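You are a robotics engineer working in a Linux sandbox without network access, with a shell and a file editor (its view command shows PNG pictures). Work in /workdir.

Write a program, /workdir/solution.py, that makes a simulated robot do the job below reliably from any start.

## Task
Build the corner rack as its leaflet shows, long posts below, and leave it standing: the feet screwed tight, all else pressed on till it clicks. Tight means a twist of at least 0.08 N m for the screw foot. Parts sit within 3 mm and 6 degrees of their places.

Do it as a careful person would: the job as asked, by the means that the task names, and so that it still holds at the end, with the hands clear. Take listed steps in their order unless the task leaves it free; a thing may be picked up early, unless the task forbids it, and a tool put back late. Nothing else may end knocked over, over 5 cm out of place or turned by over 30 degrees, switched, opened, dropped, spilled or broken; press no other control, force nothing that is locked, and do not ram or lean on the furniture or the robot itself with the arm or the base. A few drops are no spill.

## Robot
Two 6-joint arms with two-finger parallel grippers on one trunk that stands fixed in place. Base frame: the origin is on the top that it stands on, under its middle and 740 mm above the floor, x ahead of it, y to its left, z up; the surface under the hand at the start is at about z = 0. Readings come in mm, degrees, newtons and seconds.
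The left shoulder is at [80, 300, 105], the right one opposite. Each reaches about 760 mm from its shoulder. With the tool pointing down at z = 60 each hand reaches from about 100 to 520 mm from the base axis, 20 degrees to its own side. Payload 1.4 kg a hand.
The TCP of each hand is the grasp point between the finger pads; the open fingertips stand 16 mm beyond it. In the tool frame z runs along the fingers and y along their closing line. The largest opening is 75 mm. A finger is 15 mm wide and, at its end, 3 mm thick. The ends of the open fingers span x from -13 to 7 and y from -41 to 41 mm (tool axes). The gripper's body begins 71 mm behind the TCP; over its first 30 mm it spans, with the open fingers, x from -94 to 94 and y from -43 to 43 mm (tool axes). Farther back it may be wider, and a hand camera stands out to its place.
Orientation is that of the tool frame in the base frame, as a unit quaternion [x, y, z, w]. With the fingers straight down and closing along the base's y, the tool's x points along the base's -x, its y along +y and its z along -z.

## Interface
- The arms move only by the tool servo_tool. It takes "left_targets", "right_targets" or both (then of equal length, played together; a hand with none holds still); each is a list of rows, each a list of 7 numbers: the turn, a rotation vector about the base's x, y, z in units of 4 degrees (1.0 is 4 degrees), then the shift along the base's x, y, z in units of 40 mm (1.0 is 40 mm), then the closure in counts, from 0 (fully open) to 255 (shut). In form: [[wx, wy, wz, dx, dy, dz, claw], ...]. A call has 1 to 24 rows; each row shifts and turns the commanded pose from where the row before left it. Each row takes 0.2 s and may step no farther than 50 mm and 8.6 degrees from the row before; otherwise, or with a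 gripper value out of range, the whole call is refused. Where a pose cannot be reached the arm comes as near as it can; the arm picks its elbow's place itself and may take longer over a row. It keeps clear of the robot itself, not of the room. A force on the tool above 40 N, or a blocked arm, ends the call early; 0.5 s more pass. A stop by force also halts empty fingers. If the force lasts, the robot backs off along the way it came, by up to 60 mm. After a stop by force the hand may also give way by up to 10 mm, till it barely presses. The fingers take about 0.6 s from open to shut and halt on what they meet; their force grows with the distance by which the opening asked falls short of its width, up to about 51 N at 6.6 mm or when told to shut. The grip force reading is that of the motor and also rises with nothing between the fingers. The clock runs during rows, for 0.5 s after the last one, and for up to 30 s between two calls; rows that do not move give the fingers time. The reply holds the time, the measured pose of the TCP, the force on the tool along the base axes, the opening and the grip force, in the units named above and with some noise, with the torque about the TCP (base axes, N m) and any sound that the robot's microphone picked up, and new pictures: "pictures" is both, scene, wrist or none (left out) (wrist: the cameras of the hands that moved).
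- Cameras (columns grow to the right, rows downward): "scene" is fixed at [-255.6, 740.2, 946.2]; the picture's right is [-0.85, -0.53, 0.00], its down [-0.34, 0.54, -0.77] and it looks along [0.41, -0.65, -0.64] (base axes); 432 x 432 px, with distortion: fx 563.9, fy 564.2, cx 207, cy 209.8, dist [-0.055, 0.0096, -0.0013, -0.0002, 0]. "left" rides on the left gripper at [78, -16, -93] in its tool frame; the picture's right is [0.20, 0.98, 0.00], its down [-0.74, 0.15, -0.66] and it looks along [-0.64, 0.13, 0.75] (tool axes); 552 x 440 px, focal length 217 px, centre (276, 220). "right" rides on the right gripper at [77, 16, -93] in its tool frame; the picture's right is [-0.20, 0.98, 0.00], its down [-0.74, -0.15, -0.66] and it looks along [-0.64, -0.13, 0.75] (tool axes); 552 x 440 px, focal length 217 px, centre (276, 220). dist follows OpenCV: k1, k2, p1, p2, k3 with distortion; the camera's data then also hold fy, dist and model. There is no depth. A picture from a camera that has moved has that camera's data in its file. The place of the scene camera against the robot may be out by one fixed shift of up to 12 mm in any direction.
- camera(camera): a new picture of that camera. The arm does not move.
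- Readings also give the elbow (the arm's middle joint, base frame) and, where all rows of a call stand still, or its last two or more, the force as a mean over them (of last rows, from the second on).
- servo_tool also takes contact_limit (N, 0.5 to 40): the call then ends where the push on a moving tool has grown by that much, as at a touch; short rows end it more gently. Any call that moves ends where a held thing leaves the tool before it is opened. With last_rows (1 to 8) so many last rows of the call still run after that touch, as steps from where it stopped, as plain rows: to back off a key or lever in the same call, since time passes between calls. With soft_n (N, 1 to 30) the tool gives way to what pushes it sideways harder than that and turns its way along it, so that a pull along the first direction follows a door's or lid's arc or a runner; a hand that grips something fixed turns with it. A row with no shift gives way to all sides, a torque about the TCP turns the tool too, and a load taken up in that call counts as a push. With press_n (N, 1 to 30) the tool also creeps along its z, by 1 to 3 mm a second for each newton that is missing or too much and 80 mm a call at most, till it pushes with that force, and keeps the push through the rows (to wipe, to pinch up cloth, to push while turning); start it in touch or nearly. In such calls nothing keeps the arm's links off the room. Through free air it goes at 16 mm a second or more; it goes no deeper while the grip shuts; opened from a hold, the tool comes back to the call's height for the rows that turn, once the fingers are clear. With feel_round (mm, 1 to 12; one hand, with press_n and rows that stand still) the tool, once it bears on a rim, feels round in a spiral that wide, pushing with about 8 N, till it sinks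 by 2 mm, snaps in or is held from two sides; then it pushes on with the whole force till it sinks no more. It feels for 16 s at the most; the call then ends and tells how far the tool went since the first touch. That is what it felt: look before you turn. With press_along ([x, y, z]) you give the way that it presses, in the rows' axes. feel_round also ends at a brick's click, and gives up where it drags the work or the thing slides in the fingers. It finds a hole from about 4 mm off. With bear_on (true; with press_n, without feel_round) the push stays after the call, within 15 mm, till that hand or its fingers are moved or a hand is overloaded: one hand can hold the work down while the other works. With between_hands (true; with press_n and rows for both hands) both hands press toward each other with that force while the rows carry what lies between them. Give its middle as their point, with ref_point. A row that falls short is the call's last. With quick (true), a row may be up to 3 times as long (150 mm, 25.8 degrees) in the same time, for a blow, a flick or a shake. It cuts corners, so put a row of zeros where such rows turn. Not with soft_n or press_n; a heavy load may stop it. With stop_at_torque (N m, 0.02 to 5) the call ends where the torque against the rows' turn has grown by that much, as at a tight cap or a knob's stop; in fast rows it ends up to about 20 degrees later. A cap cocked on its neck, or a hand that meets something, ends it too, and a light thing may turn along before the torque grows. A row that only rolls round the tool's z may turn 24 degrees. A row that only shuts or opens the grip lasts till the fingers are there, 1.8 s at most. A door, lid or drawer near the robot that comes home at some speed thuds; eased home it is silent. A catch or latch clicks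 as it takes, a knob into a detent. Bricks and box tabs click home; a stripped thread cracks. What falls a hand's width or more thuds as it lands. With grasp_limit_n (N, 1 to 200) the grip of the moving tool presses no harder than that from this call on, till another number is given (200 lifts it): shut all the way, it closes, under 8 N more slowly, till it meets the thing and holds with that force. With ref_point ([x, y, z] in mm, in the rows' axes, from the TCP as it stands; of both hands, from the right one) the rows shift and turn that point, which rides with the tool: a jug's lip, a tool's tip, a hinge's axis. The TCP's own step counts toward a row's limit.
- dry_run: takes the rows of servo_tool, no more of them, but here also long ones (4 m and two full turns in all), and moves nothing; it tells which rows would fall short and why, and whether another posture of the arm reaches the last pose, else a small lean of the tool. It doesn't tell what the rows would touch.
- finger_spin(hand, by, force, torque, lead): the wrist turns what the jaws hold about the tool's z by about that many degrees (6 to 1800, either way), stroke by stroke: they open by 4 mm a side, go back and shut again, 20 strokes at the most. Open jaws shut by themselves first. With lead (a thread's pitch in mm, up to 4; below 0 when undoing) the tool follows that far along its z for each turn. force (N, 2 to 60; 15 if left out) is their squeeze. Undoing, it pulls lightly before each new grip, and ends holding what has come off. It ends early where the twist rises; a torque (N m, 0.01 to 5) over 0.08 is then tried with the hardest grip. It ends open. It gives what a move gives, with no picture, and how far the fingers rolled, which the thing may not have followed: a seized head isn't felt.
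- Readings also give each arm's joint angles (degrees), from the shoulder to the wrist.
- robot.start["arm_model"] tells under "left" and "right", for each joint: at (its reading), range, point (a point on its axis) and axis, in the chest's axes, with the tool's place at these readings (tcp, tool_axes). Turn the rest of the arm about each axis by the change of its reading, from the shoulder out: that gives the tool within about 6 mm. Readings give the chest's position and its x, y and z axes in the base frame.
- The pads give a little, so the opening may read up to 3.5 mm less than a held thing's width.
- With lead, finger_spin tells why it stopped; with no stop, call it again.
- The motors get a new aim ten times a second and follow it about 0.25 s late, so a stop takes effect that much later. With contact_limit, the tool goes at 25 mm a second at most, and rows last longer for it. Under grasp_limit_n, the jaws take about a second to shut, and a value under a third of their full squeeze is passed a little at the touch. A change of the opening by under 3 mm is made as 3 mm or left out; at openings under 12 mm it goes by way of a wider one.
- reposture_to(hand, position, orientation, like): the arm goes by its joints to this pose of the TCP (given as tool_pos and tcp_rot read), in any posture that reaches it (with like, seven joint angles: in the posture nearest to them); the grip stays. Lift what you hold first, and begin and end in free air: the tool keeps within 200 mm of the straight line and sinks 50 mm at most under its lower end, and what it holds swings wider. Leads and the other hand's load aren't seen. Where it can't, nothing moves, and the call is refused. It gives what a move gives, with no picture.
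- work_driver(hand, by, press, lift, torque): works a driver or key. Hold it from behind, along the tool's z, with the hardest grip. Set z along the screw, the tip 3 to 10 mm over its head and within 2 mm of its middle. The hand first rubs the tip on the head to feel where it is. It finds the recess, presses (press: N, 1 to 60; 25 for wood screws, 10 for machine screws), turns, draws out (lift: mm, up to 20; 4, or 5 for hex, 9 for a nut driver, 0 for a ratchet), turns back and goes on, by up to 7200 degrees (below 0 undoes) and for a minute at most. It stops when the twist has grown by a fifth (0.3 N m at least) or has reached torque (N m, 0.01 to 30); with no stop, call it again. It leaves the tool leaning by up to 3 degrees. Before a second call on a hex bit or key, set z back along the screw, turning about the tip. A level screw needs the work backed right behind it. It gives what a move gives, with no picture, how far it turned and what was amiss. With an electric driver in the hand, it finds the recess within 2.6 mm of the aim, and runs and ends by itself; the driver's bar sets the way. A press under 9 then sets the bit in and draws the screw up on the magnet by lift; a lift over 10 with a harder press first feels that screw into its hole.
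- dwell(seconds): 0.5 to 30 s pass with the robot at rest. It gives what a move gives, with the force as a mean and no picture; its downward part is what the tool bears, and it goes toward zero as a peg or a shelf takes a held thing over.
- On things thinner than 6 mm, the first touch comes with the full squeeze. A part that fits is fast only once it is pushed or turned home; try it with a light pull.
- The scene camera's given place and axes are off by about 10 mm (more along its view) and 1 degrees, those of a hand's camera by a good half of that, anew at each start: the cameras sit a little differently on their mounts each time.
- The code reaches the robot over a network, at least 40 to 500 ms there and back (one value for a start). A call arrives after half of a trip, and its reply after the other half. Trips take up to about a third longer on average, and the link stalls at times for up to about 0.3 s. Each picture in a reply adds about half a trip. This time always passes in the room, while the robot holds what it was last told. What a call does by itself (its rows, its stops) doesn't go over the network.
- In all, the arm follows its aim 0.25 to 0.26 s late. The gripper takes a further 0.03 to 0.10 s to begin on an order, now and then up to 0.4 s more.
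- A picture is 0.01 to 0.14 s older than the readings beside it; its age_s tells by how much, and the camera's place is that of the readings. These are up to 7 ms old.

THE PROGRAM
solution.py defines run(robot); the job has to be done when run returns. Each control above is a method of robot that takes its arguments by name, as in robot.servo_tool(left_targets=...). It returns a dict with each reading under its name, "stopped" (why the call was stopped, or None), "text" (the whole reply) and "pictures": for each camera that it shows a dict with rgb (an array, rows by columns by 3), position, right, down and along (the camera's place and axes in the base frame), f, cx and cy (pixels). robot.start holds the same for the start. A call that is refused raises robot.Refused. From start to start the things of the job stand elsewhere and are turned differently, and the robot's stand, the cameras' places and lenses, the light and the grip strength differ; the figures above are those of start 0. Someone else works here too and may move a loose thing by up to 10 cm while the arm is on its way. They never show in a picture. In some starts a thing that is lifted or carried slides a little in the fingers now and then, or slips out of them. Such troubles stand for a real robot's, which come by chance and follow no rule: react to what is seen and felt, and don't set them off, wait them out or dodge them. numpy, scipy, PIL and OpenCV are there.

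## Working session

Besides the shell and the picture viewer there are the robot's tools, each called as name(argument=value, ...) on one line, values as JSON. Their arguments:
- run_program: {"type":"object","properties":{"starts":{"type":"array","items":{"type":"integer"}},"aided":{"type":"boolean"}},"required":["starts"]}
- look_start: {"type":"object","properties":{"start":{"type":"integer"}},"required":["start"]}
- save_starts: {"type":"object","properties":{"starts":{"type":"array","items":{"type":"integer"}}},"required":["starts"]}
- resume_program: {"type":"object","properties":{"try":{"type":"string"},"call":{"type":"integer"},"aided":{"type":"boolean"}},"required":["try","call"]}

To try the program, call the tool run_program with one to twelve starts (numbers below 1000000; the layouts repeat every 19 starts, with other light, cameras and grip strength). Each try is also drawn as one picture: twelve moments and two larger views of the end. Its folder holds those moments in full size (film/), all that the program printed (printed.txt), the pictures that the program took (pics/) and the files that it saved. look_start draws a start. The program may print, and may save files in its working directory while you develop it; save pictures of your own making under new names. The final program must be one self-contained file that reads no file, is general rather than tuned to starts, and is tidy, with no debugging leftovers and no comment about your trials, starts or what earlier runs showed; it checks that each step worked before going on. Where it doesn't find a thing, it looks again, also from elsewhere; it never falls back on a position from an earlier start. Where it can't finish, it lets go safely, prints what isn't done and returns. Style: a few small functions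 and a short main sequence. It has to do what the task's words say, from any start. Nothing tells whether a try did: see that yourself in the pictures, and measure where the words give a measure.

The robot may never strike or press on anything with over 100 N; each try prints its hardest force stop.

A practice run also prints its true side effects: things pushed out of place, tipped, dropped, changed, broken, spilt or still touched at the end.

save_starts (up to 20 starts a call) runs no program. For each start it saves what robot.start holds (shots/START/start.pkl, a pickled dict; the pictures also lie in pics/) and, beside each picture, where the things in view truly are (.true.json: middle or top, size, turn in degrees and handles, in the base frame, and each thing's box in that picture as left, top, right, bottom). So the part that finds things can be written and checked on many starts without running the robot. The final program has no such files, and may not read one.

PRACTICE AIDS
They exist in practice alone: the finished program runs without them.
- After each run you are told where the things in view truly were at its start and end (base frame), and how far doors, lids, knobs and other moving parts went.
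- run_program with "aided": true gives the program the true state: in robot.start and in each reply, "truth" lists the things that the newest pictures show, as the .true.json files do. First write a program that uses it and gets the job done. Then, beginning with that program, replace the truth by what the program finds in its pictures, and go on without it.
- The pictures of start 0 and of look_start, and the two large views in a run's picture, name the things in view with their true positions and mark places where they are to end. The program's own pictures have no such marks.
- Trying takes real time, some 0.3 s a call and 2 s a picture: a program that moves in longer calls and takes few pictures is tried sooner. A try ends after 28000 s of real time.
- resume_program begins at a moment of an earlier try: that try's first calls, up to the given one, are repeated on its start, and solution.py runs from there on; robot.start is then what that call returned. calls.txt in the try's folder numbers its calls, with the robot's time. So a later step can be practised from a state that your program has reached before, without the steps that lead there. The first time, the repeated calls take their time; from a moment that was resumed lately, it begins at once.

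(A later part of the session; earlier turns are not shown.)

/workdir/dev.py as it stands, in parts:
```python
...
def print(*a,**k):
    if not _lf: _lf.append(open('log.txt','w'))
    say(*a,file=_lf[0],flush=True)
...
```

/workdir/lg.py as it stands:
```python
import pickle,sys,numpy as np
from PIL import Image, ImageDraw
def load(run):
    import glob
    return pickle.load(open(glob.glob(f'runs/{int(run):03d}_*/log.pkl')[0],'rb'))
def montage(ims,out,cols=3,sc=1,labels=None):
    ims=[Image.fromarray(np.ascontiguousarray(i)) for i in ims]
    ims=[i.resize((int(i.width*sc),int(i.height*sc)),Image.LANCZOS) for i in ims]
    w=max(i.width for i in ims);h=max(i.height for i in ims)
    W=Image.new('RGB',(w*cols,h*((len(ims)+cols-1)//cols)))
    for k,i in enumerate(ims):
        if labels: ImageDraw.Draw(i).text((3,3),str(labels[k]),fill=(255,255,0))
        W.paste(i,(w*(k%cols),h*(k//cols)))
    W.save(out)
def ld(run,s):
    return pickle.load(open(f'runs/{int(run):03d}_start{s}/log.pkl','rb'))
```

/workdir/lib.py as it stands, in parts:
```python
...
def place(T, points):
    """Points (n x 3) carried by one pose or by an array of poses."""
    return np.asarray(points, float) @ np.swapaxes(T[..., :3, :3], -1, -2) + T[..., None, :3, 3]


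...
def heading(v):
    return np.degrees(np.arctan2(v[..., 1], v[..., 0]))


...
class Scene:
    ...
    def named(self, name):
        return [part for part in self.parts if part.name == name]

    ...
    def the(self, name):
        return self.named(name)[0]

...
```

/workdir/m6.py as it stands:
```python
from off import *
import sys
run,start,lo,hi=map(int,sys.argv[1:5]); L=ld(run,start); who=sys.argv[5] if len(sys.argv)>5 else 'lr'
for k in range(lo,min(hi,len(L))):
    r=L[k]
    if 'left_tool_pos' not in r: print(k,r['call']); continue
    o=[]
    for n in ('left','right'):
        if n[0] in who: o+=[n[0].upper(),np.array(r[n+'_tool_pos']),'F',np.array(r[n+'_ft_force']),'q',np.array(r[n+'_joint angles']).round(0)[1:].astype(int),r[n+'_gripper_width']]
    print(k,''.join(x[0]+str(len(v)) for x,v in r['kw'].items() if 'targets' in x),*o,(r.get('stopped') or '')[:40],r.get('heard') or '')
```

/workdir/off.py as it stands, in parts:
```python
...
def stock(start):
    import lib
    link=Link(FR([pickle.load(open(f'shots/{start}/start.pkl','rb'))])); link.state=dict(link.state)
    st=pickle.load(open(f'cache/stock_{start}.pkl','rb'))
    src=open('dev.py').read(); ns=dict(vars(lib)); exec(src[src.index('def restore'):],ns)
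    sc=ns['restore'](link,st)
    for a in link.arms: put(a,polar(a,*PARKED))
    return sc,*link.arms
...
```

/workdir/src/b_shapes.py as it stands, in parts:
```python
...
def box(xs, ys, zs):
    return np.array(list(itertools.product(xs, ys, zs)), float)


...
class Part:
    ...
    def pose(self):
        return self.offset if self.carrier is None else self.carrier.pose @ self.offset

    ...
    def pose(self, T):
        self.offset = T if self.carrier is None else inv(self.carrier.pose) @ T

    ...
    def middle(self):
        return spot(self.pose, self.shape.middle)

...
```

View /workdir/runs/038_start71/film.png

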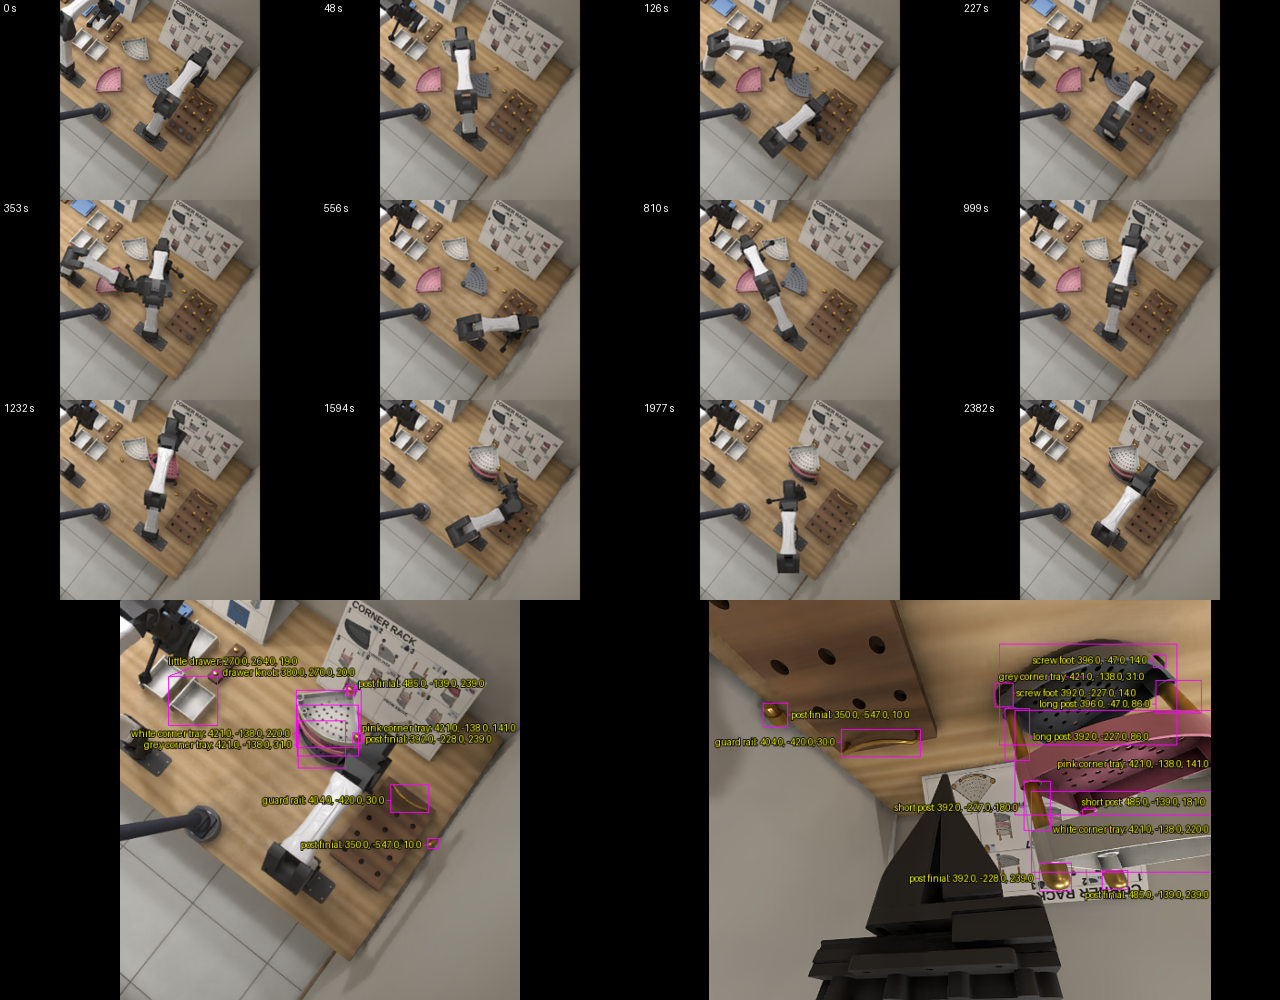

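```bash
cd /workdir && cat off.py | head -60; cat m1.py; ls shots | tr '\n' ' '; sed -n 140,170p src/b_shapes.py
```

```text
"""offline helpers: rebuild arms/shots from a logged run"""
import os,pickle,time,numpy as np,cv2
from lib import *
from lg import *
np.set_printoptions(precision=1,suppress=True,linewidth=200)
class FR:
    def __init__(s,L): s.start=L[0]
def shots_of(L,upto=None,link=None,arms=None):
    if link is None:
        link=Link(FR(L)); arms=link.arms
    out=[]
    for k,r in enumerate(L[:upto]):
        if 'left_tool_pos' in r: link.state=r
        if k:
            for a in arms:
                p=(r.get('pictures') or {}).get(a.name)
                if p is not None:
                    s=Shot(a,p['rgb']); s.k=k; s.truth=r.get('truth'); out.append(s)
    return link,arms,out
def truth_of(L,upto=None):
    T={}
    for r in L[:upto]:
        for t in r.get('truth') or []:
            T.setdefault((t['name'],tuple(t['centre'])),t)
    return list(T.values())
def setup(run,start,n=29):
    L=ld(run,start); link,arms,shots=shots_of(L)
    S=[[s for s in shots if s.arm is a][:len(SURVEY[a.name])] if run>9 else [s for s in shots if s.arm is a] for a in arms]
    for a,ss in zip(arms,S): a.table_tone=table_tone(ss)
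    f=f'cache/{run}_{start}.pkl'
    if not os.path.exists(f):
        sightings=[Sighting(n,s,f) for ss in S for s in ss for n,f in trays_in(s).items()]
        trays=calibrate(arms,sightings,[fingertip_pixels(ss) for ss in S])
        pickle.dump(([a.model.errors for a in arms],trays),open(f,'wb'))
    errs,trays=pickle.load(open(f,'rb'))
    for a,e in zip(arms,errs): a.model=a.model.with_errors(e)
    for s in shots: s.locate()
    return L,arms,S,shots,trays
def draw(shot,items,sc=2,crop=None,flip=True):
    im=cv2.resize(shot.rgb,None,fx=sc,fy=sc,interpolation=cv2.INTER_CUBIC)
    for pts,col in items:
        for p in (np.asarray(pts).reshape(-1,2)+.5)*sc-.5:
            if 0<=p[0]<im.shape[1]-1 and 0<=p[1]<im.shape[0]-1: im[int(round(p[1])),int(round(p[0]))]=col
    if crop is not None:
        c,h=crop; im=np.pad(im,((h*sc,h*sc),(h*sc,h*sc),(0,0))); x,y=(np.clip(c,0,[551,439])*sc).astype(int); im=im[y:y+2*h*sc,x:x+2*h*sc]
    return im[::-1,::-1] if flip else im
SETS=(0,2,4,6,8,11,12,14,16,17)
def true_block(tr):
    f=np.array([t['centre'] for t in tr if 'foot' in t['name']]); yaw=[t['yaw'] for t in tr if 'foot' in t['name']][0]+90
    return shift(*f.mean(0)[:2])@turn(2,yaw)@shift(105)
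def offline_scene(st,run=9):
    L,arms,S,shots,trays=setup(run,st); sc=Scene(arms); sc.fixtures=find_fixtures(S[0]+S[1],trays); link=arms[0].link
    link.state=dict(link.state)
    for a in arms: put(a,polar(a,*PARKED))
    return sc,arms,trays,S,L
def put(a,q):
    T=links(a.base,q)[-1]; a.link.state[a.name+'_tool_pos']=T[:3,3]; a.link.state[a.name+'_tcp_rot']=Rotation.from_matrix(T[:3,:3]).as_quat(); a.aim=q
def from_state(run,start,tag):
    import lib
    L=ld(run,start)
from off import *
import sys
sc,L,R=stock(int(sys.argv[1]))
for f in sc.fixtures: 
    c=place(f[1],np.vstack(f[0].pieces)); print('fixture',c.min(0),c.max(0))
for p in sc.parts:
    if p.name not in('finial','guard rail','block'): p.lost=True
part=min(sc.named('finial'),key=lambda p:p.middle[1]); print(part.middle,heading(part.pose[:3,2]))
wall=sc.fixtures[0][0].pieces[0][:,1].max()
T0=shift(*-part.middle*[1,1,0])@part.pose; T0=turn(2,-heading(T0[:3,2]))@T0
xs=range(110,600,30)
print('    ',' '.join('%4d'%x for x in xs))
for dy in (62,50,40,30,21,13):
    row=[]
    for x in xs:
        s=''
        for h in (0,45,90,135):
            part.pose=shift(x,wall+dy)@turn(2,h)@T0
            if sc.room_for(part,part.pose[None])[0]<-1: s+='#'; continue
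            g=rough_grips(part,8000); c=best_ways(R,g,part.pose,sc.obstacles(R,part),1).style.min(initial=np.inf)
            s+='.' if c>99 else str(min(9,int(c/2)))
        row.append(s)
    print('%4d'%dy,' '.join(row),flush=True)
0 1 10 11 12 13 14 15 16 17 18 2 3 4 5 6 7 8 9 
def block_shape():
    edges = [edge(np.linspace([-135, y, z], [135, y, z], 50)) for y in (-84, 84) for z in (0.5, BLOCK_TOP)]
    edges += [edge(np.linspace([x, -76, z], [x, 76, z], 30)) for x in (-142, 142) for z in (0.5, BLOCK_TOP)]
    edges += [rim(7.7, BLOCK_TOP, (BLOCK_ROWS["finial"], y), 24) for y in BLOCK_COLUMNS]
    return Shape([box((-142, 142), (-84, 84), (0, BLOCK_TOP))], 50, np.vstack(edges))


BLOCK = block_shape()

# A finger's frame is the tool's, moved out to its pad; it is given for the finger on the +y side.
FINGER_LAYERS = [box((-8, 6), (0, 3), [17]), box((-26, 6), (0, 7), [0]), box((-46, 7), (0, 14), [-20]),
                 box((-68, 8), (0, 30), [-37]), box((-100, 10), (0, 30), [-50, -65])]
FINGERS = {sign: Shape([np.vstack(pair) * [1, sign, 1] for pair in zip(FINGER_LAYERS, FINGER_LAYERS[1:])], [4, 7, 10, 15])
           for sign in (1, -1)}


def fingers_at(tool, opening):
    return [(FINGERS[s], tool @ shift(y=s * opening / 2)) for s in (1, -1)]


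SHADE = Shape([box((-20, 14), (-16, 16), (-40, 6))], 16)  # between the fingers a part is too dark to show its outline
PALM = Shape([box((-95, 14), (-46, 46), (-85, -62))], 16)
FINGERTIP, OPEN = np.array([4.8, 39.7, 17.2]), 75.0
CAMERAS = {name: Shape([box((68, 102), (y - 16, y + 16), (-124, -90)), box((-16, 75), (y - 14, y + 14), (-130, -100))], 16)
           for name, y in (("left", -16), ("right", 16))}
GRIP_MOTOR = Shape([barrel((30, -180), (30, -85), centre=(-44, 0))[::2]], 20)
SIDE_MOTOR = Shape([box((-84, 32), (-32, 32), (-34, 32))], 24)
LINKS = [Shape([barrel((50, -25), (50, UPPER_ARM + 20))[::2]], 28),
         Shape([np.vstack([box((-90, 40), (-40, 40), (-48, 30)), barrel((36, FOREARM + 20))[::2]]), box((-12, 12), (-96, 96), (-12, 12))], 28),
         Shape([barrel((34, -25), (34, 50))[::2]], 28)]
```

```bash
cd /workdir && cat src/h_stock.py
```

```text
# ---------------------------------------------------------------- keeping track of the parts

def look_over(scene, shots, near):
    """New pictures of the spots of the table that too few pictures show, those near a given point first."""
    spots = np.stack(grid(np.arange(130, 600, 20), np.arange(-570, 250, 20), [10.0]), 1)
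    spots[BLOCK.distance(place(inv(scene.the("block").pose), spots)) < 0, 2] += BLOCK_TOP
    spots = spots[np.min([shape.distance(place(inv(T), spots)) for shape, T in scene.things() + scene.fixtures], 0) > 6]
    counts = sum((s.sees(spots, scene.things()) & (norm(spots - s.camera[:3, 3]) < 380) for s in shots), np.zeros(len(spots)))
    poor, added = spots[counts < 4], []
    for _ in range(3):
        if len(poor) == 0:
            break
        patches = norm(poor[:, None] - poor) < 75
        patch = patches[np.argmax(patches.sum(1) / (100 + norm(poor - near)) ** 2)]
        arm = min(scene.arms, key=lambda a: norm(poor[patch].mean(0) - a.base))
        for reading in choose_views(scene, arm, poor[patch], 3):
            travel(scene, arm, reading)
            added.append(arm.look())
        park(scene, arm)
        poor = poor[~patch]
    return added


def find_small_parts(scene, shots):
    """Finds lost parts by their colour."""
    for tint in (BRASS, BLACK):
        lost = sorted((p for p in scene.parts if p.lost and p.shape.tint is tint), key=lambda p: p.shape is RAIL)
        if lost:
            top = 120 if any("post" in p.name for p in lost) else 62
            cloud = Cloud(shots, tint, (110, -590, 1), (610, 260, top), scene.things() + scene.fixtures[:3])
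        for part in lost * 2:
            fit = part.lost and find_loose(part.shape, cloud, scene.things())
            if fit:
                part.carrier, part.offset, part.lost = None, rested(part.shape, fit.pose), False
                cloud.remove(part.shape, part.pose)


def find_tray(tray, shots):
    """Finds a lost tray by its holes."""
    fits = [trays_in(shot, tray.middle[2] if tray.fitted else 15).get(tray.name.split()[0]) for shot in shots]
    if any(fits):
        tray.shift_to(max(filter(None, fits), key=lambda fit: fit.hits).pose)
        tray.lost = False


def seek(scene, shots):
    """Finds the lost parts, looking again from elsewhere as long as one is missing."""
    new = shots
    for _ in range(5):
        for part in scene.parts:
            if part.lost and "tray" in part.name:
                find_tray(part, new)
        find_small_parts(scene, shots)
        lost = [p for p in scene.parts if p.lost]
        print("   seek: lost", [p.name for p in lost], len(shots))  # DEV
        if not lost:
            return
        new = look_over(scene, shots, lost[0].middle)
        shots = shots + new
    raise Trouble(f"the {lost[0].name} is nowhere to be seen")


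def take_stock(scene, near):
    """Looks at the things around a point again, and seeks those that are not where they were."""
    shots, block = look_over(scene, [], near), scene.the("block")
    for part in sorted(scene.parts, key=lambda p: -p.shape.reach):
        covered = any(p.carrier is part and p.fitted and "tray" in p.name for p in scene.parts)
        if part.lost or covered or part.carrier in scene.arms or part.fast and "tray" not in part.name:
            continue
        views = best_views(shots, part.shape, part.pose, scene.besides(part), 3)
        if len(views) < 3 or views[-1].sees(place(part.pose, part.shape.skin[::5]), scene.besides(part)).mean() < 0.5:
            continue
        fit = refit(scene, part, views, FLAT if part is block else ANY_WAY if part.fitted and not part.fast else RESTING)
        print(f"   stock {part.name} q{fit.quality:.2f} h{fit.hits}", gap(fit.pose, part.pose, part.shape.middle)) if fit.quality < 0.55 else 0  # DEV
        if part is block:
            part.pose = max(fit, fit if fit.quality > 0.4 else find_block(shots), key=lambda f: f.hits).pose
        elif fit.quality < 0.4:
            part.lost, part.seat = True, part.seat if part.fast else None
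        else:
            part.shift_to(fit.pose if part.carrier else rested(part.shape, fit.pose))
            if part.fitted and part.shape is not FOOT and norm(gap(part.offset, part.seat, part.shape.middle)[3:]) > 9:
                part.seat = None
    seek(scene, shots)


def first_stock(link):
    """Surveys the table, calibrates the arms and finds all parts."""
    for arm in link.arms:
        arm.follow([polar(arm, *RAISED)])
    left, right = shots = [survey(arm) for arm in link.arms]
    sightings = [Sighting(name, shot, fit) for shot in left + right for name, fit in trays_in(shot).items()]
    trays = calibrate(link.arms, sightings, [fingertip_pixels(own) for own in shots])
    for shot in left + right:
        shot.locate()
    scene = Scene(link.arms)
    scene.fixtures = find_fixtures(left + right, trays)
    for name, shape in (("grey", TRAY), ("pink", TRAY), ("white", TOP_TRAY)):
        scene.add(f"{name} tray", shape, trays.get(name, shift(300))).lost = name not in trays
    block = scene.add("block", BLOCK, find_block(right).pose)
    for name, shape, z in (("foot", FOOT, 9), ("short post", SHORT_POST, 5), ("long post", LONG_POST, 5)):
        for y in BLOCK_COLUMNS:
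            scene.add(name, shape, block.pose @ shift(BLOCK_ROWS[name], y, z), block)
    for name, shape in [("guard rail", RAIL)] + [("finial", FINIAL)] * 3:
        scene.add(name, shape, block.pose).lost = True
    seek(scene, left + right)
    return scene
```

```bash
cd /workdir && cat > m7.py <<'E'
from off import *
for k in range(19):
    sc,L,R=stock(k)
    wall=sc.fixtures[0][0].pieces[0][:,1].max(); b=sc.the('block')
    c=place(b.pose,box((-142,142),(-84,84),[0]))
    print(k,'wall %.0f'%wall,'block x %.0f..%.0f ymin %.0f yaw %.0f'%(c[:,0].min(),c[:,0].max(),c[:,1].min(),heading(b.pose[:3,0])),' | '.join('%.0f,%.0f,%.0f h%.0f d%.0f'%(*p.middle,heading(p.pose[:3,2]),p.middle[1]-wall) for p in sc.named('finial')),' rail',sc.the('guard rail').middle.round(0))
E
OMP_NUM_THREADS=1 python3 m7.py; grep -n BLOCK_TOP src/b_shapes.py | head -2
```

```text
0 wall -502 block x 233..517 ymin -444 yaw -0 218,-394,11 h84 d108 | 199,-200,11 h171 d302 | 548,-392,11 h-40 d110  rail [ 451. -481.    6.]
1 wall -552 block x 156..458 ymin -534 yaw -7 453,-354,11 h-23 d198 | 545,-462,11 h115 d90 | 148,-430,11 h-51 d122  rail [ 451. -183.    4.]
2 wall -452 block x 233..517 ymin -394 yaw -0 215,-210,11 h-100 d242 | 244,-46,11 h-58 d406 | 321,-439,11 h78 d13  rail [ 515. -362.   14.]
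3 wall -552 block x 233..517 ymin -495 yaw 0 197,-415,11 h-123 d137 | 494,-221,11 h-100 d331 | 302,-524,11 h127 d28  rail [ 488. -411.   28.]
4 wall -452 block x 233..517 ymin -395 yaw -0 208,-212,11 h-19 d240 | 327,-367,24 h122 d85 | 276,-421,11 h-17 d31  rail [ 493. -100.    4.]
5 wall -552 block x 233..517 ymin -496 yaw -0 208,-404,11 h92 d148 | 245,-151,11 h-123 d401 | 241,-511,11 h173 d41  rail [ 488. -411.   28.]
6 wall -452 block x 233..517 ymin -394 yaw -0 512,-93,11 h11 d359 | 387,-420,11 h-6 d32 | 174,-232,11 h156 d220  rail [ 509. -376.    4.]
7 wall -552 block x 224..524 ymin -534 yaw -6 494,-125,11 h44 d427 | 503,-240,11 h-26 d312 | 182,-250,11 h19 d302  rail [ 488. -448.   28.]
8 wall -452 block x 197..494 ymin -397 yaw 5 555,-379,11 h160 d73 | 233,-82,11 h96 d370 | 401,-398,11 h-144 d54  rail [ 459. -293.   29.]
9 wall -452 block x 233..517 ymin -395 yaw 0 467,-207,11 h95 d245 | 229,-432,11 h95 d20 | 172,-96,11 h27 d356  rail [ 490. -311.   30.]
10 wall -452 block x 208..495 ymin -401 yaw -1 490,-125,11 h-93 d327 | 363,-206,11 h-155 d246 | 226,-207,11 h176 d245  rail [ 466. -316.   30.]
11 wall -452 block x 246..532 ymin -402 yaw -1 300,-204,11 h-165 d248 | 210,-337,11 h172 d115 | 211,-290,11 h150 d162  rail [ 203. -137.    4.]
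12 wall -452 block x 229..526 ymin -386 yaw 5 381,-419,11 h41 d33 | 186,-73,11 h116 d379 | 193,-171,11 h151 d281  rail [ 276. -109.    4.]
13 wall -467 block x 196..494 ymin -404 yaw -5 408,-431,11 h-68 d36 | 307,-430,11 h-93 d37 | 188,-290,11 h-51 d177  rail [ 458. -316.   30.]
14 wall -552 block x 145..432 ymin -505 yaw -1 385,-302,11 h-75 d250 | 468,-184,11 h-22 d368 | 283,-538,11 h-14 d14  rail [ 402. -420.   30.]
15 wall -552 block x 198..494 ymin -526 yaw 5 174,-112,11 h-103 d440 | 170,-356,11 h-91 d196 | 191,-537,11 h52 d15  rail [ 458. -420.   29.]
16 wall -452 block x 236..521 ymin -387 yaw -0 563,-337,11 h-115 d115 | 211,-297,11 h60 d155 | 260,-54,11 h118 d398  rail [ 421. -390.   16.]
17 wall -552 block x 175..468 ymin -487 yaw -3 544,-493,11 h87 d59 | 187,-209,11 h-121 d343 | 343,-535,11 h-102 d17  rail [ 435. -401.   29.]
18 wall -452 block x 233..517 ymin -395 yaw -0 464,-216,11 h178 d236 | 214,-248,11 h-26 d204 | 210,-350,11 h-73 d102  rail [ 512. -382.    5.]
138:BLOCK_TOP, BLOCK_COLUMNS, BLOCK_ROWS = 21.0, (56, 0, -56), {"foot": -105, "finial": -49, "short post": 7, "long post": 63}
142:    edges = [edge(np.linspace([-135, y, z], [135, y, z], 50)) for y in (-84, 84) for z in (0.5, BLOCK_TOP)]
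```

```bash
cd /workdir && grep -n "def find_fixtures" -A28 src/d_find.py; cat > m8.py <<'E'
from off import *
import sys
run,start,lo,hi=map(int,sys.argv[1:5]); L=ld(run,start); last=None
for k in range(lo,min(hi,len(L))):
    ts=[t for t in L[k].get('truth') or [] if 'finial' in t['name'] and t['centre'][1]<float(sys.argv[5])]
    s=[(tuple(int(v) for v in t['centre']),int(t['yaw']),t['tilt']) for t in ts]
    if ts and s!=last: print(k,s); last=s
E
python3 m8.py 38 71 0 2000 -510 | cut -c1-100; echo; python3 m8.py 38 74 0 2000 -510 | cut -c1-100 | head -40
```

```text
158:def find_fixtures(shots, trays):
159-    """The wall on the right, the leaflet, the ground of the kit beyond the trays and the robot's stand."""
160-    xs, ys = np.arange(80, 640, 2.0), np.arange(-660, 120, 2.0)
161-    pale = top_view(shots, xs, ys, 0) @ BRASS < -0.1
162-    table_edge = ys[(pale[xs < 200].mean(0) > 0.5) & (ys < -430)].max(initial=-660)
163-    foot = xs[(pale[:, np.abs(ys + 140) < 100].mean(1) > 0.7) & (xs > 520)].min(initial=620) - 3
164-    sheet = ys[(pale[np.abs(xs - foot - 12) < 6].mean(0) < 0.5) & (ys < -140)].max(initial=-660) - 4
165-    kit = max(place(T, TRAY.skin)[:, 1].max() for T in trays.values()) + 25
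166-    return [solid(box((-300, 900), (-900, table_edge), (0, 900))),
167-            solid(np.vstack([box((foot, 760), (sheet, 700), [0]), box((foot + 165, 760), (sheet, 700), [330])])),
168-            solid(box((130, 700), (kit, 700), (0, 60))), solid(barrel((55, 0), (55, 700))),
169-            *[solid(box((-40, 100), (y - 105, y + 105), (0, 20))) for y in (-300, 300)],
170-            *[solid(barrel((55, 0), (55, 150), centre=(60, y))) for y in (-300, 300)]]
0 [((285, -539, 11), 172, 90)]
822 [((287, -537, 10), 82, 90)]
823 [((290, -537, 10), 89, 89)]
824 [((295, -537, 10), 72, 90)]
825 [((302, -538, 10), 63, 90)]
826 [((307, -540, 10), 57, 90)]
827 [((307, -540, 10), 56, 90)]
861 [((309, -540, 10), 52, 90)]
862 [((314, -542, 10), 38, 90)]
863 [((319, -542, 11), 30, 90)]
864 [((323, -544, 10), 18, 90)]
865 [((331, -542, 11), 15, 90)]
866 [((338, -540, 11), 15, 90)]
867 [((346, -538, 11), 15, 90)]
868 [((349, -537, 11), 15, 90)]
869 [((351, -537, 10), 15, 90)]
870 [((354, -538, 10), 1, 90)]
871 [((361, -539, 10), 176, 90)]
872 [((371, -540, 11), 175, 90)]
873 [((372, -540, 11), 175, 90)]
903 [((373, -540, 10), 176, 91)]
904 [((372, -540, 10), 175, 90)]
905 [((369, -539, 11), 177, 87)]
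906 [((368, -539, 10), 175, 90)]
938 [((366, -539, 10), 176, 90)]
939 [((365, -539, 10), 177, 90)]
940 [((359, -540, 10), 174, 90)]
941 [((345, -543, 11), -174, 90)]
942 [((345, -543, 11), 5, 90)]
947 [((343, -543, 10), 5, 90)]
948 [((340, -545, 10), 16, 90)]
949 [((336, -545, 10), 34, 90)]
950 [((334, -546, 11), 37, 87)]
951 [((334, -547, 10), 62, 90)]
952 [((334, -546, 10), 65, 90)]
953 [((333, -547, 10), 71, 90)]
954 [((333, -546, 10), 71, 90)]
1005 [((339, -548, 12), 133, 110)]
1006 [((345, -548, 12), 132, 110)]
1007 [((349, -548, 12), 132, 111)]
1008 [((354, -548, 12), 127, 107)]
1009 [((350, -547, 10), 70, 90)]

0 [((344, -537, 11), 73, 90)]
792 [((341, -536, 10), 164, 90)]
793 [((336, -535, 10), 169, 90)]
794 [((331, -535, 10), 171, 90)]
795 [((323, -535, 10), 177, 90)]
796 [((319, -535, 10), -180, 90)]
797 [((312, -535, 10), -175, 90)]
798 [((303, -536, 11), -173, 90)]
799 [((302, -536, 10), -173, 90)]
800 [((299, -536, 10), -167, 90)]
801 [((298, -537, 10), -167, 90)]
802 [((297, -538, 10), -161, 90)]
803 [((292, -540, 10), -154, 90)]
804 [((291, -540, 10), -140, 90)]
805 [((285, -546, 10), -136, 90)]
840 [((285, -546, 10), -136, 89)]
841 [((285, -546, 10), -135, 88)]
842 [((286, -546, 10), -134, 87)]
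843 [((286, -546, 11), -134, 87)]
844 [((288, -546, 10), -134, 87)]
845 [((288, -546, 10), -137, 90)]
882 [((291, -546, 10), -138, 90)]
883 [((291, -546, 10), -137, 89)]
884 [((292, -546, 10), -137, 89)]
885 [((293, -546, 10), -137, 89)]
886 [((294, -546, 10), -138, 90)]
924 [((295, -546, 10), -138, 90)]
925 [((296, -546, 10), -138, 89)]
926 [((300, -546, 10), -140, 90)]
927 [((301, -546, 10), -139, 89)]
928 [((301, -546, 10), -138, 88)]
929 [((302, -546, 11), -137, 87)]
930 [((309, -545, 11), -161, 77)]
1004 [((309, -545, 11), -162, 78)]
1005 [((313, -545, 11), -167, 83)]
1006 [((321, -544, 10), -169, 90)]
1007 [((331, -542, 11), -169, 90)]
1008 [((332, -542, 11), -169, 90)]
1044 [((337, -541, 11), 11, 90)]
1045 [((339, -541, 10), 14, 90)]
```

```bash
cd /workdir && python3 m6.py 38 74 905 925 r | cut -c1-170; sed -n 186,205p runs/038_start74/log.txt | cut -c1-200
```

```text
905 camera
906 r24 R [ 372.7 -431.8  104.5] F [2.4 0.1 0.1] q [ -8   0 122  33  92 -45] 0.0  
907 r10 R [ 420.4 -427.5  139.3] F [-1.3  0.3 -0.9] q [  -4    0  113   41   89 -104] 0.0  
908 camera
909 r10 R [ 452.2 -428.   122.4] F [-1.1 -0.3 -0.8] q [  6   0 107  31  98 -43] 0.0  
910 camera
911 r9 R [ 311.3 -301.3  198.4] F [ 0.1 -1.  -1.6] q [-11   0  98  73  90  -1] 0.0  
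912 r11 R [ 241.7 -522.2   56. ] F [ 1.9 -0.8 -0.1] q [-25   0 151  12  96 -56] 0.0  
913 camera
914 r5 R [ 250.5 -535.    43.4] F [-1.   2.3  1. ] q [-18   0 151   5  96 -57] 0.0  
915 r2 R [ 251.8 -536.2   41.8] F [-1.4  1.7 -1.2] q [-18   0 151   5  96 -57] 0.0  
916 r4 R [ 256.8 -540.9   39.1] F [ 1.6 -0.6  1.6] q [-16   0 150   3  96 -57] 0.0  
917 r3 R [ 255.9 -541.9   38.1] F [ 0.7 -0.5  0.8] q [-16   0 151   2  96 -57] 0.0  
918 r2 R [ 254.6 -540.9   37. ] F [ 0.8 -0.8 -1. ] q [-16   0 151   2  96 -57] 0.0  
919 r4 R [ 256.9 -542.5   32.5] F [0.  0.8 1.8] q [-14   0 151   1  96 -57] 0.0  
920 r4 R [ 257.6 -543.8   24.5] F [-1.5  0.   1.1] q [-12   0 152  -2  96 -57] 0.0  
921 r3 R [ 259.5 -542.5   21.3] F [-3.3  1.1  1. ] q [-11   0 152  -2  97 -56] 0.0  
922 r3 R [ 265.2 -543.7   25.4] F [-0.3  1.3 -0.8] q [-11   0 151  -2  96 -56] 0.0  
923 r2 R [ 264.6 -544.2   25.1] F [ 1.2 -0.2  0.5] q [-11   0 151  -2  96 -56] 0.0  
924 r3 R [ 267.2 -543.5   24. ] F [ 0.1 -0.6  1.5] q [-10   0 151  -3  96 -56] 0.0  
      blocked [ 0.  -1.3  0.8  4.7  0.1 -0.3] [-5.2, 6.2, 6.2]
   seek: lost [] 9
   push out finial [ 292.2 -545.2   10.4] -48 False [24.9  0.   0. ] [-28.3   1.4  -3.2] [ 0.4 -0.5 -0.8]
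   measure finial q0.76 h28 [-0.4 -0.3  1.6  1.9 -2.7  0.1] err 0,-2,1
   # 930 {'stopped': 'stopped in row 3 (right hand): the force on the tool passed its limit '}
stopped in row 3 (right hand): the force on the tool passed its limit at 40 N (the readings are from after the stop); the commanded pose is now the measured one; trying again
Traceback (most recent call last):
  File "solution.py", line 1571, in push_out
    if arm.settle(tool, 2, TIP, tries=3) > 4:
       ~~~~~~~~~~^^^^^^^^^^^^^^^^^^^^^^^
  File "solution.py", line 963, in settle
    self.glide(T, np.clip(miss / 3, 3, 10))
    ~~~~~~~~~~^^^^^^^^^^^^^^^^^^^^^^^^^^^^^
  File "solution.py", line 955, in glide
    self.follow(self.model.reading_for(np.array([nudge(start, step * (k + 1) / count) for k in range(count)])) + self.lead)
    ~~~~~~~~~~~^^^^^^^^^^^^^^^^^^^^^^^^^^^^^^^^^^^^^^^^^^^^^^^^^^^^^^^^^^^^^^^^^^^^^^^^^^^^^^^^^^^^^^^^^^^^^^^^^^^^^^^^^^^^
  File "solution.py", line 938, in follow
    raise Stopped(reply["stopped"])
<run_path>.Stopped: stopped in row 3 (right hand): the force on the tool passed its limit at 40 N (the readings are from after the stop); the commanded pose is now the measured one
   seek: lost [] 6
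```

```bash
cd /workdir && python3 m8.py 38 59 0 2000 -415 | cut -c1-60 | paste - - - | head -24; ls runs | tr '\n' ' ' | cut -c1-2500
```

```text
0 [((322, -437, 11), -102, 90)]	892 [((318, -437, 10), 169, 90)]	894 [((313, -436, 10), 170, 90)]
895 [((307, -435, 10), 173, 90)]	896 [((302, -435, 10), 174, 90)]	897 [((297, -434, 10), 174, 90)]
898 [((289, -433, 10), 174, 90)]	899 [((284, -433, 11), 174, 90)]	900 [((279, -432, 11), 174, 90)]
901 [((271, -431, 11), 174, 90)]	902 [((262, -430, 11), 174, 90)]	903 [((257, -429, 11), 174, 90)]
904 [((255, -429, 10), 174, 90)]	905 [((249, -429, 10), 175, 90)]	906 [((250, -429, 11), 176, 90)]
935 [((246, -428, 10), 175, 90)]	936 [((238, -427, 11), 175, 90)]	937 [((235, -427, 11), 173, 90)]
938 [((229, -426, 10), 172, 90)]	939 [((224, -425, 11), 169, 90)]	940 [((218, -424, 10), -14, 90)]
941 [((212, -422, 11), -18, 90)]	942 [((207, -421, 10), -19, 90)]	943 [((203, -419, 10), -22, 90)]
944 [((197, -417, 10), -27, 90)]		
002_start1 003_start0 004_start0 005_start0 006_start0 007_start0 008_start1 008_start2 008_start3 009_start0 009_start11 009_start12 009_start14 009_start16 009_start17 009_start2 009_start4 009_start6 009_start8 010_start0 011_start0 012_start0 013_start0 014_start0 015_start0 016_start0 017_start0 018_start0 019_start1 020_start1 021_start1 021_start3 022_start0 022_start1 022_start3 023_start0 023_start11 023_start4 023_start6 024_start6 025_start6 026_start6 027_start6 028_start10 028_start13 028_start15 028_start18 028_start5 028_start7 028_start9 029_start17 029_start2 030_start0 030_start10 030_start12 030_start7 031_start0 031_start10 031_start12 031_start7 032_start0 032_start1 032_start2 032_start24 032_start25 032_start28 032_start3 032_start32 033_start2 034_start40 034_start42 034_start43 034_start45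 034_start46 034_start47 034_start49 034_start53 034_start54 034_start56 035_start47 036_start47 037_start47 038_start57 038_start58 038_start59 038_start60 038_start61 038_start63 038_start66 038_start67 038_start69 038_start70 038_start71 038_start74 
```

```bash
cd /workdir && for r in "34 47" "35 47" "36 47" "37 47" "34 40" "34 53" "33 2"; do echo "== $r"; python3 m8.py $r 0 3000 -436 2>/dev/null | cut -c1-50 | awk '{print}' | sort -k3 | paste - - - - | tail -4; done; grep -n "TABLE\b" src/b_shapes.py src/d_find.py; sed -n 1,60p src/b_shapes.py
```

```text
== 34 47
802 [((199, -437, 10), -149, 90)]	803 [((190, -441, 11), -148, 90)]	804 [((188, -442, 10), -147, 90)]	
== 35 47
122 [((168, -439, 11), -11, 90)]	179 [((160, -439, 11), -12, 90)]	150 [((166, -439, 11), -13, 91)]	149 [((166, -439, 11), -15, 92)]
36 [((188, -439, 11), -176, 90)]	62 [((185, -439, 11), -177, 89)]	93 [((172, -439, 11), 176, 90)]	91 [((178, -439, 11), 177, 91)]
35 [((205, -440, 11), -52, 71)]	120 [((173, -440, 11), 153, 82)]	0 [((188, -442, 10), -147, 90)]	32 [((188, -442, 10), -148, 89)]
33 [((188, -443, 10), -148, 89)]	34 [((189, -443, 10), -148, 89)]		
== 36 47
208 [((176, -439, 11), -133, 90)]	28 [((192, -439, 11), -143, 90)]	106 [((193, -439, 11), -144, 91)]	191 [((174, -440, 10), -133, 90)]
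105 [((192, -440, 10), -143, 89)]	207 [((175, -440, 11), -134, 91)]	26 [((190, -440, 11), -148, 93)]	190 [((174, -441, 10), -133, 90)]
206 [((174, -441, 10), -133, 90)]	156 [((174, -441, 10), -135, 90)]	189 [((173, -442, 10), -133, 90)]	25 [((189, -442, 10), -147, 90)]
3 [((188, -442, 10), -147, 90)]	158 [((172, -443, 10), -133, 90)]	157 [((172, -443, 10), -135, 90)]	674 [((149, -446, 11), -73, 90)]
== 37 47
== 34 40
0 [((322, -437, 11), -102, 90)]			
== 34 53
0 [((191, -536, 11), -130, 90)]	818 [((192, -537, 10), -48, 89)]	819 [((193, -537, 34), -51, 88)]	
== 33 2
138 [((317, -437, 10), 168, 90)]	139 [((306, -437, 10), 172, 90)]	140 [((297, -437, 10), 179, 90)]	0 [((322, -437, 11), -102, 90)]
172 [((273, -437, 11), -171, 90)]	173 [((256, -438, 10), -157, 90)]		
src/d_find.py:155:TABLE = solid(box((-300, 900), (-900, 900), (-100, 0)))


# ---------------------------------------------------------------- shapes

FAR = 25.0


def arc(radius, z, degrees, centre=(0, 0)):
    a = np.radians(degrees)
    return np.c_[centre[0] + radius * np.cos(a), centre[1] + radius * np.sin(a), np.full(len(a), z)]


def barrel(*profile, centre=(0, 0)):
    """Corners of a round piece, from (radius, z) pairs."""
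    return np.vstack([arc(r, z, np.arange(0, 360, 12), centre) for r, z in profile])


def box(xs, ys, zs):
    return np.array(list(itertools.product(xs, ys, zs)), float)


def slab(outline, *heights):
    return np.array([[p[0], p[1], z] for p in outline for z in heights])


def edge(points):
    """A sharp edge as rows of point and direction."""
    return np.c_[points, unit(np.gradient(points, axis=0, edge_order=2))]


def rim(radius, z, centre, count):
    return edge(arc(radius, z, np.arange(-1, count + 1) * 360 / count, centre))[1:-1]


def surface(corners, spacing):
    """Points spread evenly over a convex piece."""
    points = []
    for triangle in corners[ConvexHull(corners).simplices]:
        a, b, c = np.roll(triangle, 1 - norm(triangle - np.roll(triangle, 1, 0)).argmin(), 0)
        u, v = grid(*[np.linspace(0, 1, int(norm(side) * 1.5 / spacing) + 2) for side in (b - a, c - a)])
        points.append((a + u[:, None] * (b - a)) * (1 - v[:, None]) + v[:, None] * c)
    points = np.vstack(points)
    points = points[np.argsort(-norm(points - corners.mean(0)))]
    return points[np.unique(np.floor(points / spacing).astype(int) @ [1, 1000, 1000000], return_index=True)[1]]


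class Shape:
    """A union of convex pieces. It is seen by its sharp edges, or by its outline in a colour (`tint`)."""

    def __init__(self, pieces, spacing=4.0, edges=None, tint=None):
        self.pieces, self.edges, self.tint = pieces, edges, tint
        self.planes = [np.unique(ConvexHull(p).equations.round(5), axis=0) for p in pieces]
        spacings = np.broadcast_to(spacing, len(pieces))
        skins, corners = [surface(*pair) for pair in zip(pieces, spacings)], np.vstack(pieces)
        self.skin, self.pads = np.vstack(skins), np.repeat(np.maximum(spacings - 4, 0) / 2, list(map(len, skins)))
        self.middle, self.half = (corners.min(0) + corners.max(0)) / 2, np.ptp(corners, axis=0) / 2
        self.reach = norm(corners - self.middle).max()

    def distance(self, points, far=FAR):
        """A lower bound of the points' distance from the shape, below zero inside; rough beyond `far`."""
```

```bash
cd /workdir && cat ed.py st.py && sed -n 60,135p src/b_shapes.py | head -40; grep -n "def \|^[A-Z_]* = " src/a_geo.py
```

```text
def sub(f,a,b,n=1):
    f=f if '.' in f else [__import__('glob').glob('src/%s*.py'%f)][0][0]
    s=open(f).read(); assert a in s,(f,a); open(f,'w').write(s.replace(a,b,n))
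def redef(f,name,text):
    """replace top-level def/class name by text"""
    import re,glob
    f=glob.glob('src/%s*.py'%f)[0]; s=open(f).read()
    m=re.search(r'^(@.*\n)*(def|class) %s\b'%name,s,re.M); assert m,name
    e=re.search(r'\n\n\n(?=\S)',s[m.end():]); end=m.end()+e.start()+1 if e else len(s)
    new=s[:m.start()]+text.strip('\n')+'\n'+s[end:] if text.strip() else s[:m.start()].rstrip('\n')+'\n'+s[end:]
    open(f,'w').write(new)
def remeth(f,name,text):
    import re,glob
    f=glob.glob('src/%s*.py'%f)[0]; s=open(f).read()
    m=re.search(r'^(    @.*\n)*    def %s\b'%name,s,re.M); assert m,name
    e=re.search(r'\n\n(?=    [@d]|\n)',s[m.end():]); end=m.end()+e.start()+1 if e else len(s)
    open(f,'w').write(s[:m.start()]+text.strip('\n')+'\n'+s[end:])
# usage: st.py run:start:tag ...  -> state.py (embedded states for resume_program, chosen by the robot's time)
import sys,base64,pickle,re
S=[]
for a in sys.argv[1:]:
    run,start,tag=a.split(':'); d=f'runs/{int(run):03d}_start{start}'
    st=pickle.load(open(f'{d}/state_{tag}.pkl','rb')); k=int(re.search(r'MARK %s call (\d+)'%tag,open(d+'/log.txt').read())[1])
    L=pickle.load(open(d+'/log.pkl','rb')); st['time']=next(L[j]['time'] for j in range(k,-1,-1) if 'time' in L[j]); S.append(st)
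    lines=[l for l in open(d+'/calls.txt')]; n=[l for l in lines if re.match(r'\s*\d+',l)]
    print(d,'call',k+len(n)-(len(L)-1),'time',st['time'])
open('state.py','w').write("import base64\nSTATES=_pk.loads(base64.b64decode(%r))\n"%base64.b64encode(pickle.dumps(S)))
        """A lower bound of the points' distance from the shape, below zero inside; rough beyond `far`."""
        distance = np.maximum.reduce([np.abs(points[..., k] - self.middle[k]) - self.half[k] for k in range(3)])
        near = distance < far
        if near.any():
            closest = np.minimum.reduce([(p[:, :3] @ points[near].T + p[:, 3:]).max(0) for p in self.planes])
            distance[near] = np.maximum(closest, distance[near])
        return distance

    def hides(self, eye, points, slack=1.5):
        """Which points lie behind the shape as seen from the eye, all in the shape's frame."""
        rays, hidden = points - eye, np.zeros(len(points), bool)
        length = norm(rays)
        near = norm(np.cross(rays, self.middle - eye)) < self.reach * length
        for planes in self.planes if near.any() else []:
            slope = rays[near] @ planes[:, :3].T + 1e-9
            hit = -(planes[:, :3] @ eye + planes[:, 3]) / slope
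            enter, leave = np.where(slope < 0, hit, 0).max(1), np.where(slope > 0, hit, 9).min(1)
            hidden[near] |= (enter < leave) & (enter < 1 - slack / length[near])
        return hidden


# A tray's frame: origin under its corner socket, x along its middle line, z up when it stands upright.
SIDE = 128.5
SOCKETS = np.array([[0, 0], [1, 1], [1, -1]]) * SIDE / np.sqrt(2)
RAIL_SOCKETS = np.array([[113.6, 57.9], [113.6, -57.9]])
TRAY_HEIGHT, WALL_TOP, FLOOR_TOP = 30.0, 27.6, 2.7
DRAINS = np.vstack([arc(r, 0, np.linspace(-33, 33, n))
                    for r, n in ((35.1, 3), (55.2, 5), (75.3, 7), (95.4, 9), (113.4, 9))])


def side_wall(sign, offset, z, lengths):
    return place(turn(2, 45 * sign), [[s, sign * offset, z] for s in lengths])


def tray_shape(rail_sockets=False):
    walls = [np.vstack([side_wall(s, d, 0, (0, SIDE)) for d in (9.0, 6.5)]) for s in (1, -1)]
    walls += [np.vstack([arc(SIDE + d, 0, [a, a + 15]) for d in (9.5, 7.0)]) for a in range(-45, 45, 15)]
    pieces = [slab(w, 0, WALL_TOP) for w in walls] + [slab(np.vstack(walls), 0, FLOOR_TOP)]
    pieces += [barrel((10.4, 0), (10.4, TRAY_HEIGHT), centre=c) for c in SOCKETS]
    edges = [rim(r, z, c, 8) for c in DRAINS for r, z in ((2.7, 0.6), (3.2, FLOOR_TOP))]
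20:UP = np.array([0.0, 0.0, 1.0])
29:def turn(axis, degrees):
39:def shift(x=0.0, y=0.0, z=0.0):
46:def pose(R, p):
52:def inv(T):
56:def place(T, points):
61:def spot(T, point):
65:def nudge(T, step, about=(0, 0, 0)):
71:def gap(A, B, about=(0, 0, 0)):
77:def norm(v):
81:def unit(v):
85:def heading(v):
89:def lean(T):
94:def grid(*ranges):
103:JOINT_LOW = np.array([-120.0, -88, 2, -88, -88, -118])
104:JOINT_HIGH = np.array([120.0, 118, 175, 88, 88, 118])
107:def links(base, q):
117:def joints_for(base, T):
133:def joint_room(q):
138:def tool_at(point, toward, tilt=0.0, roll=0.0, side=0.0):
```

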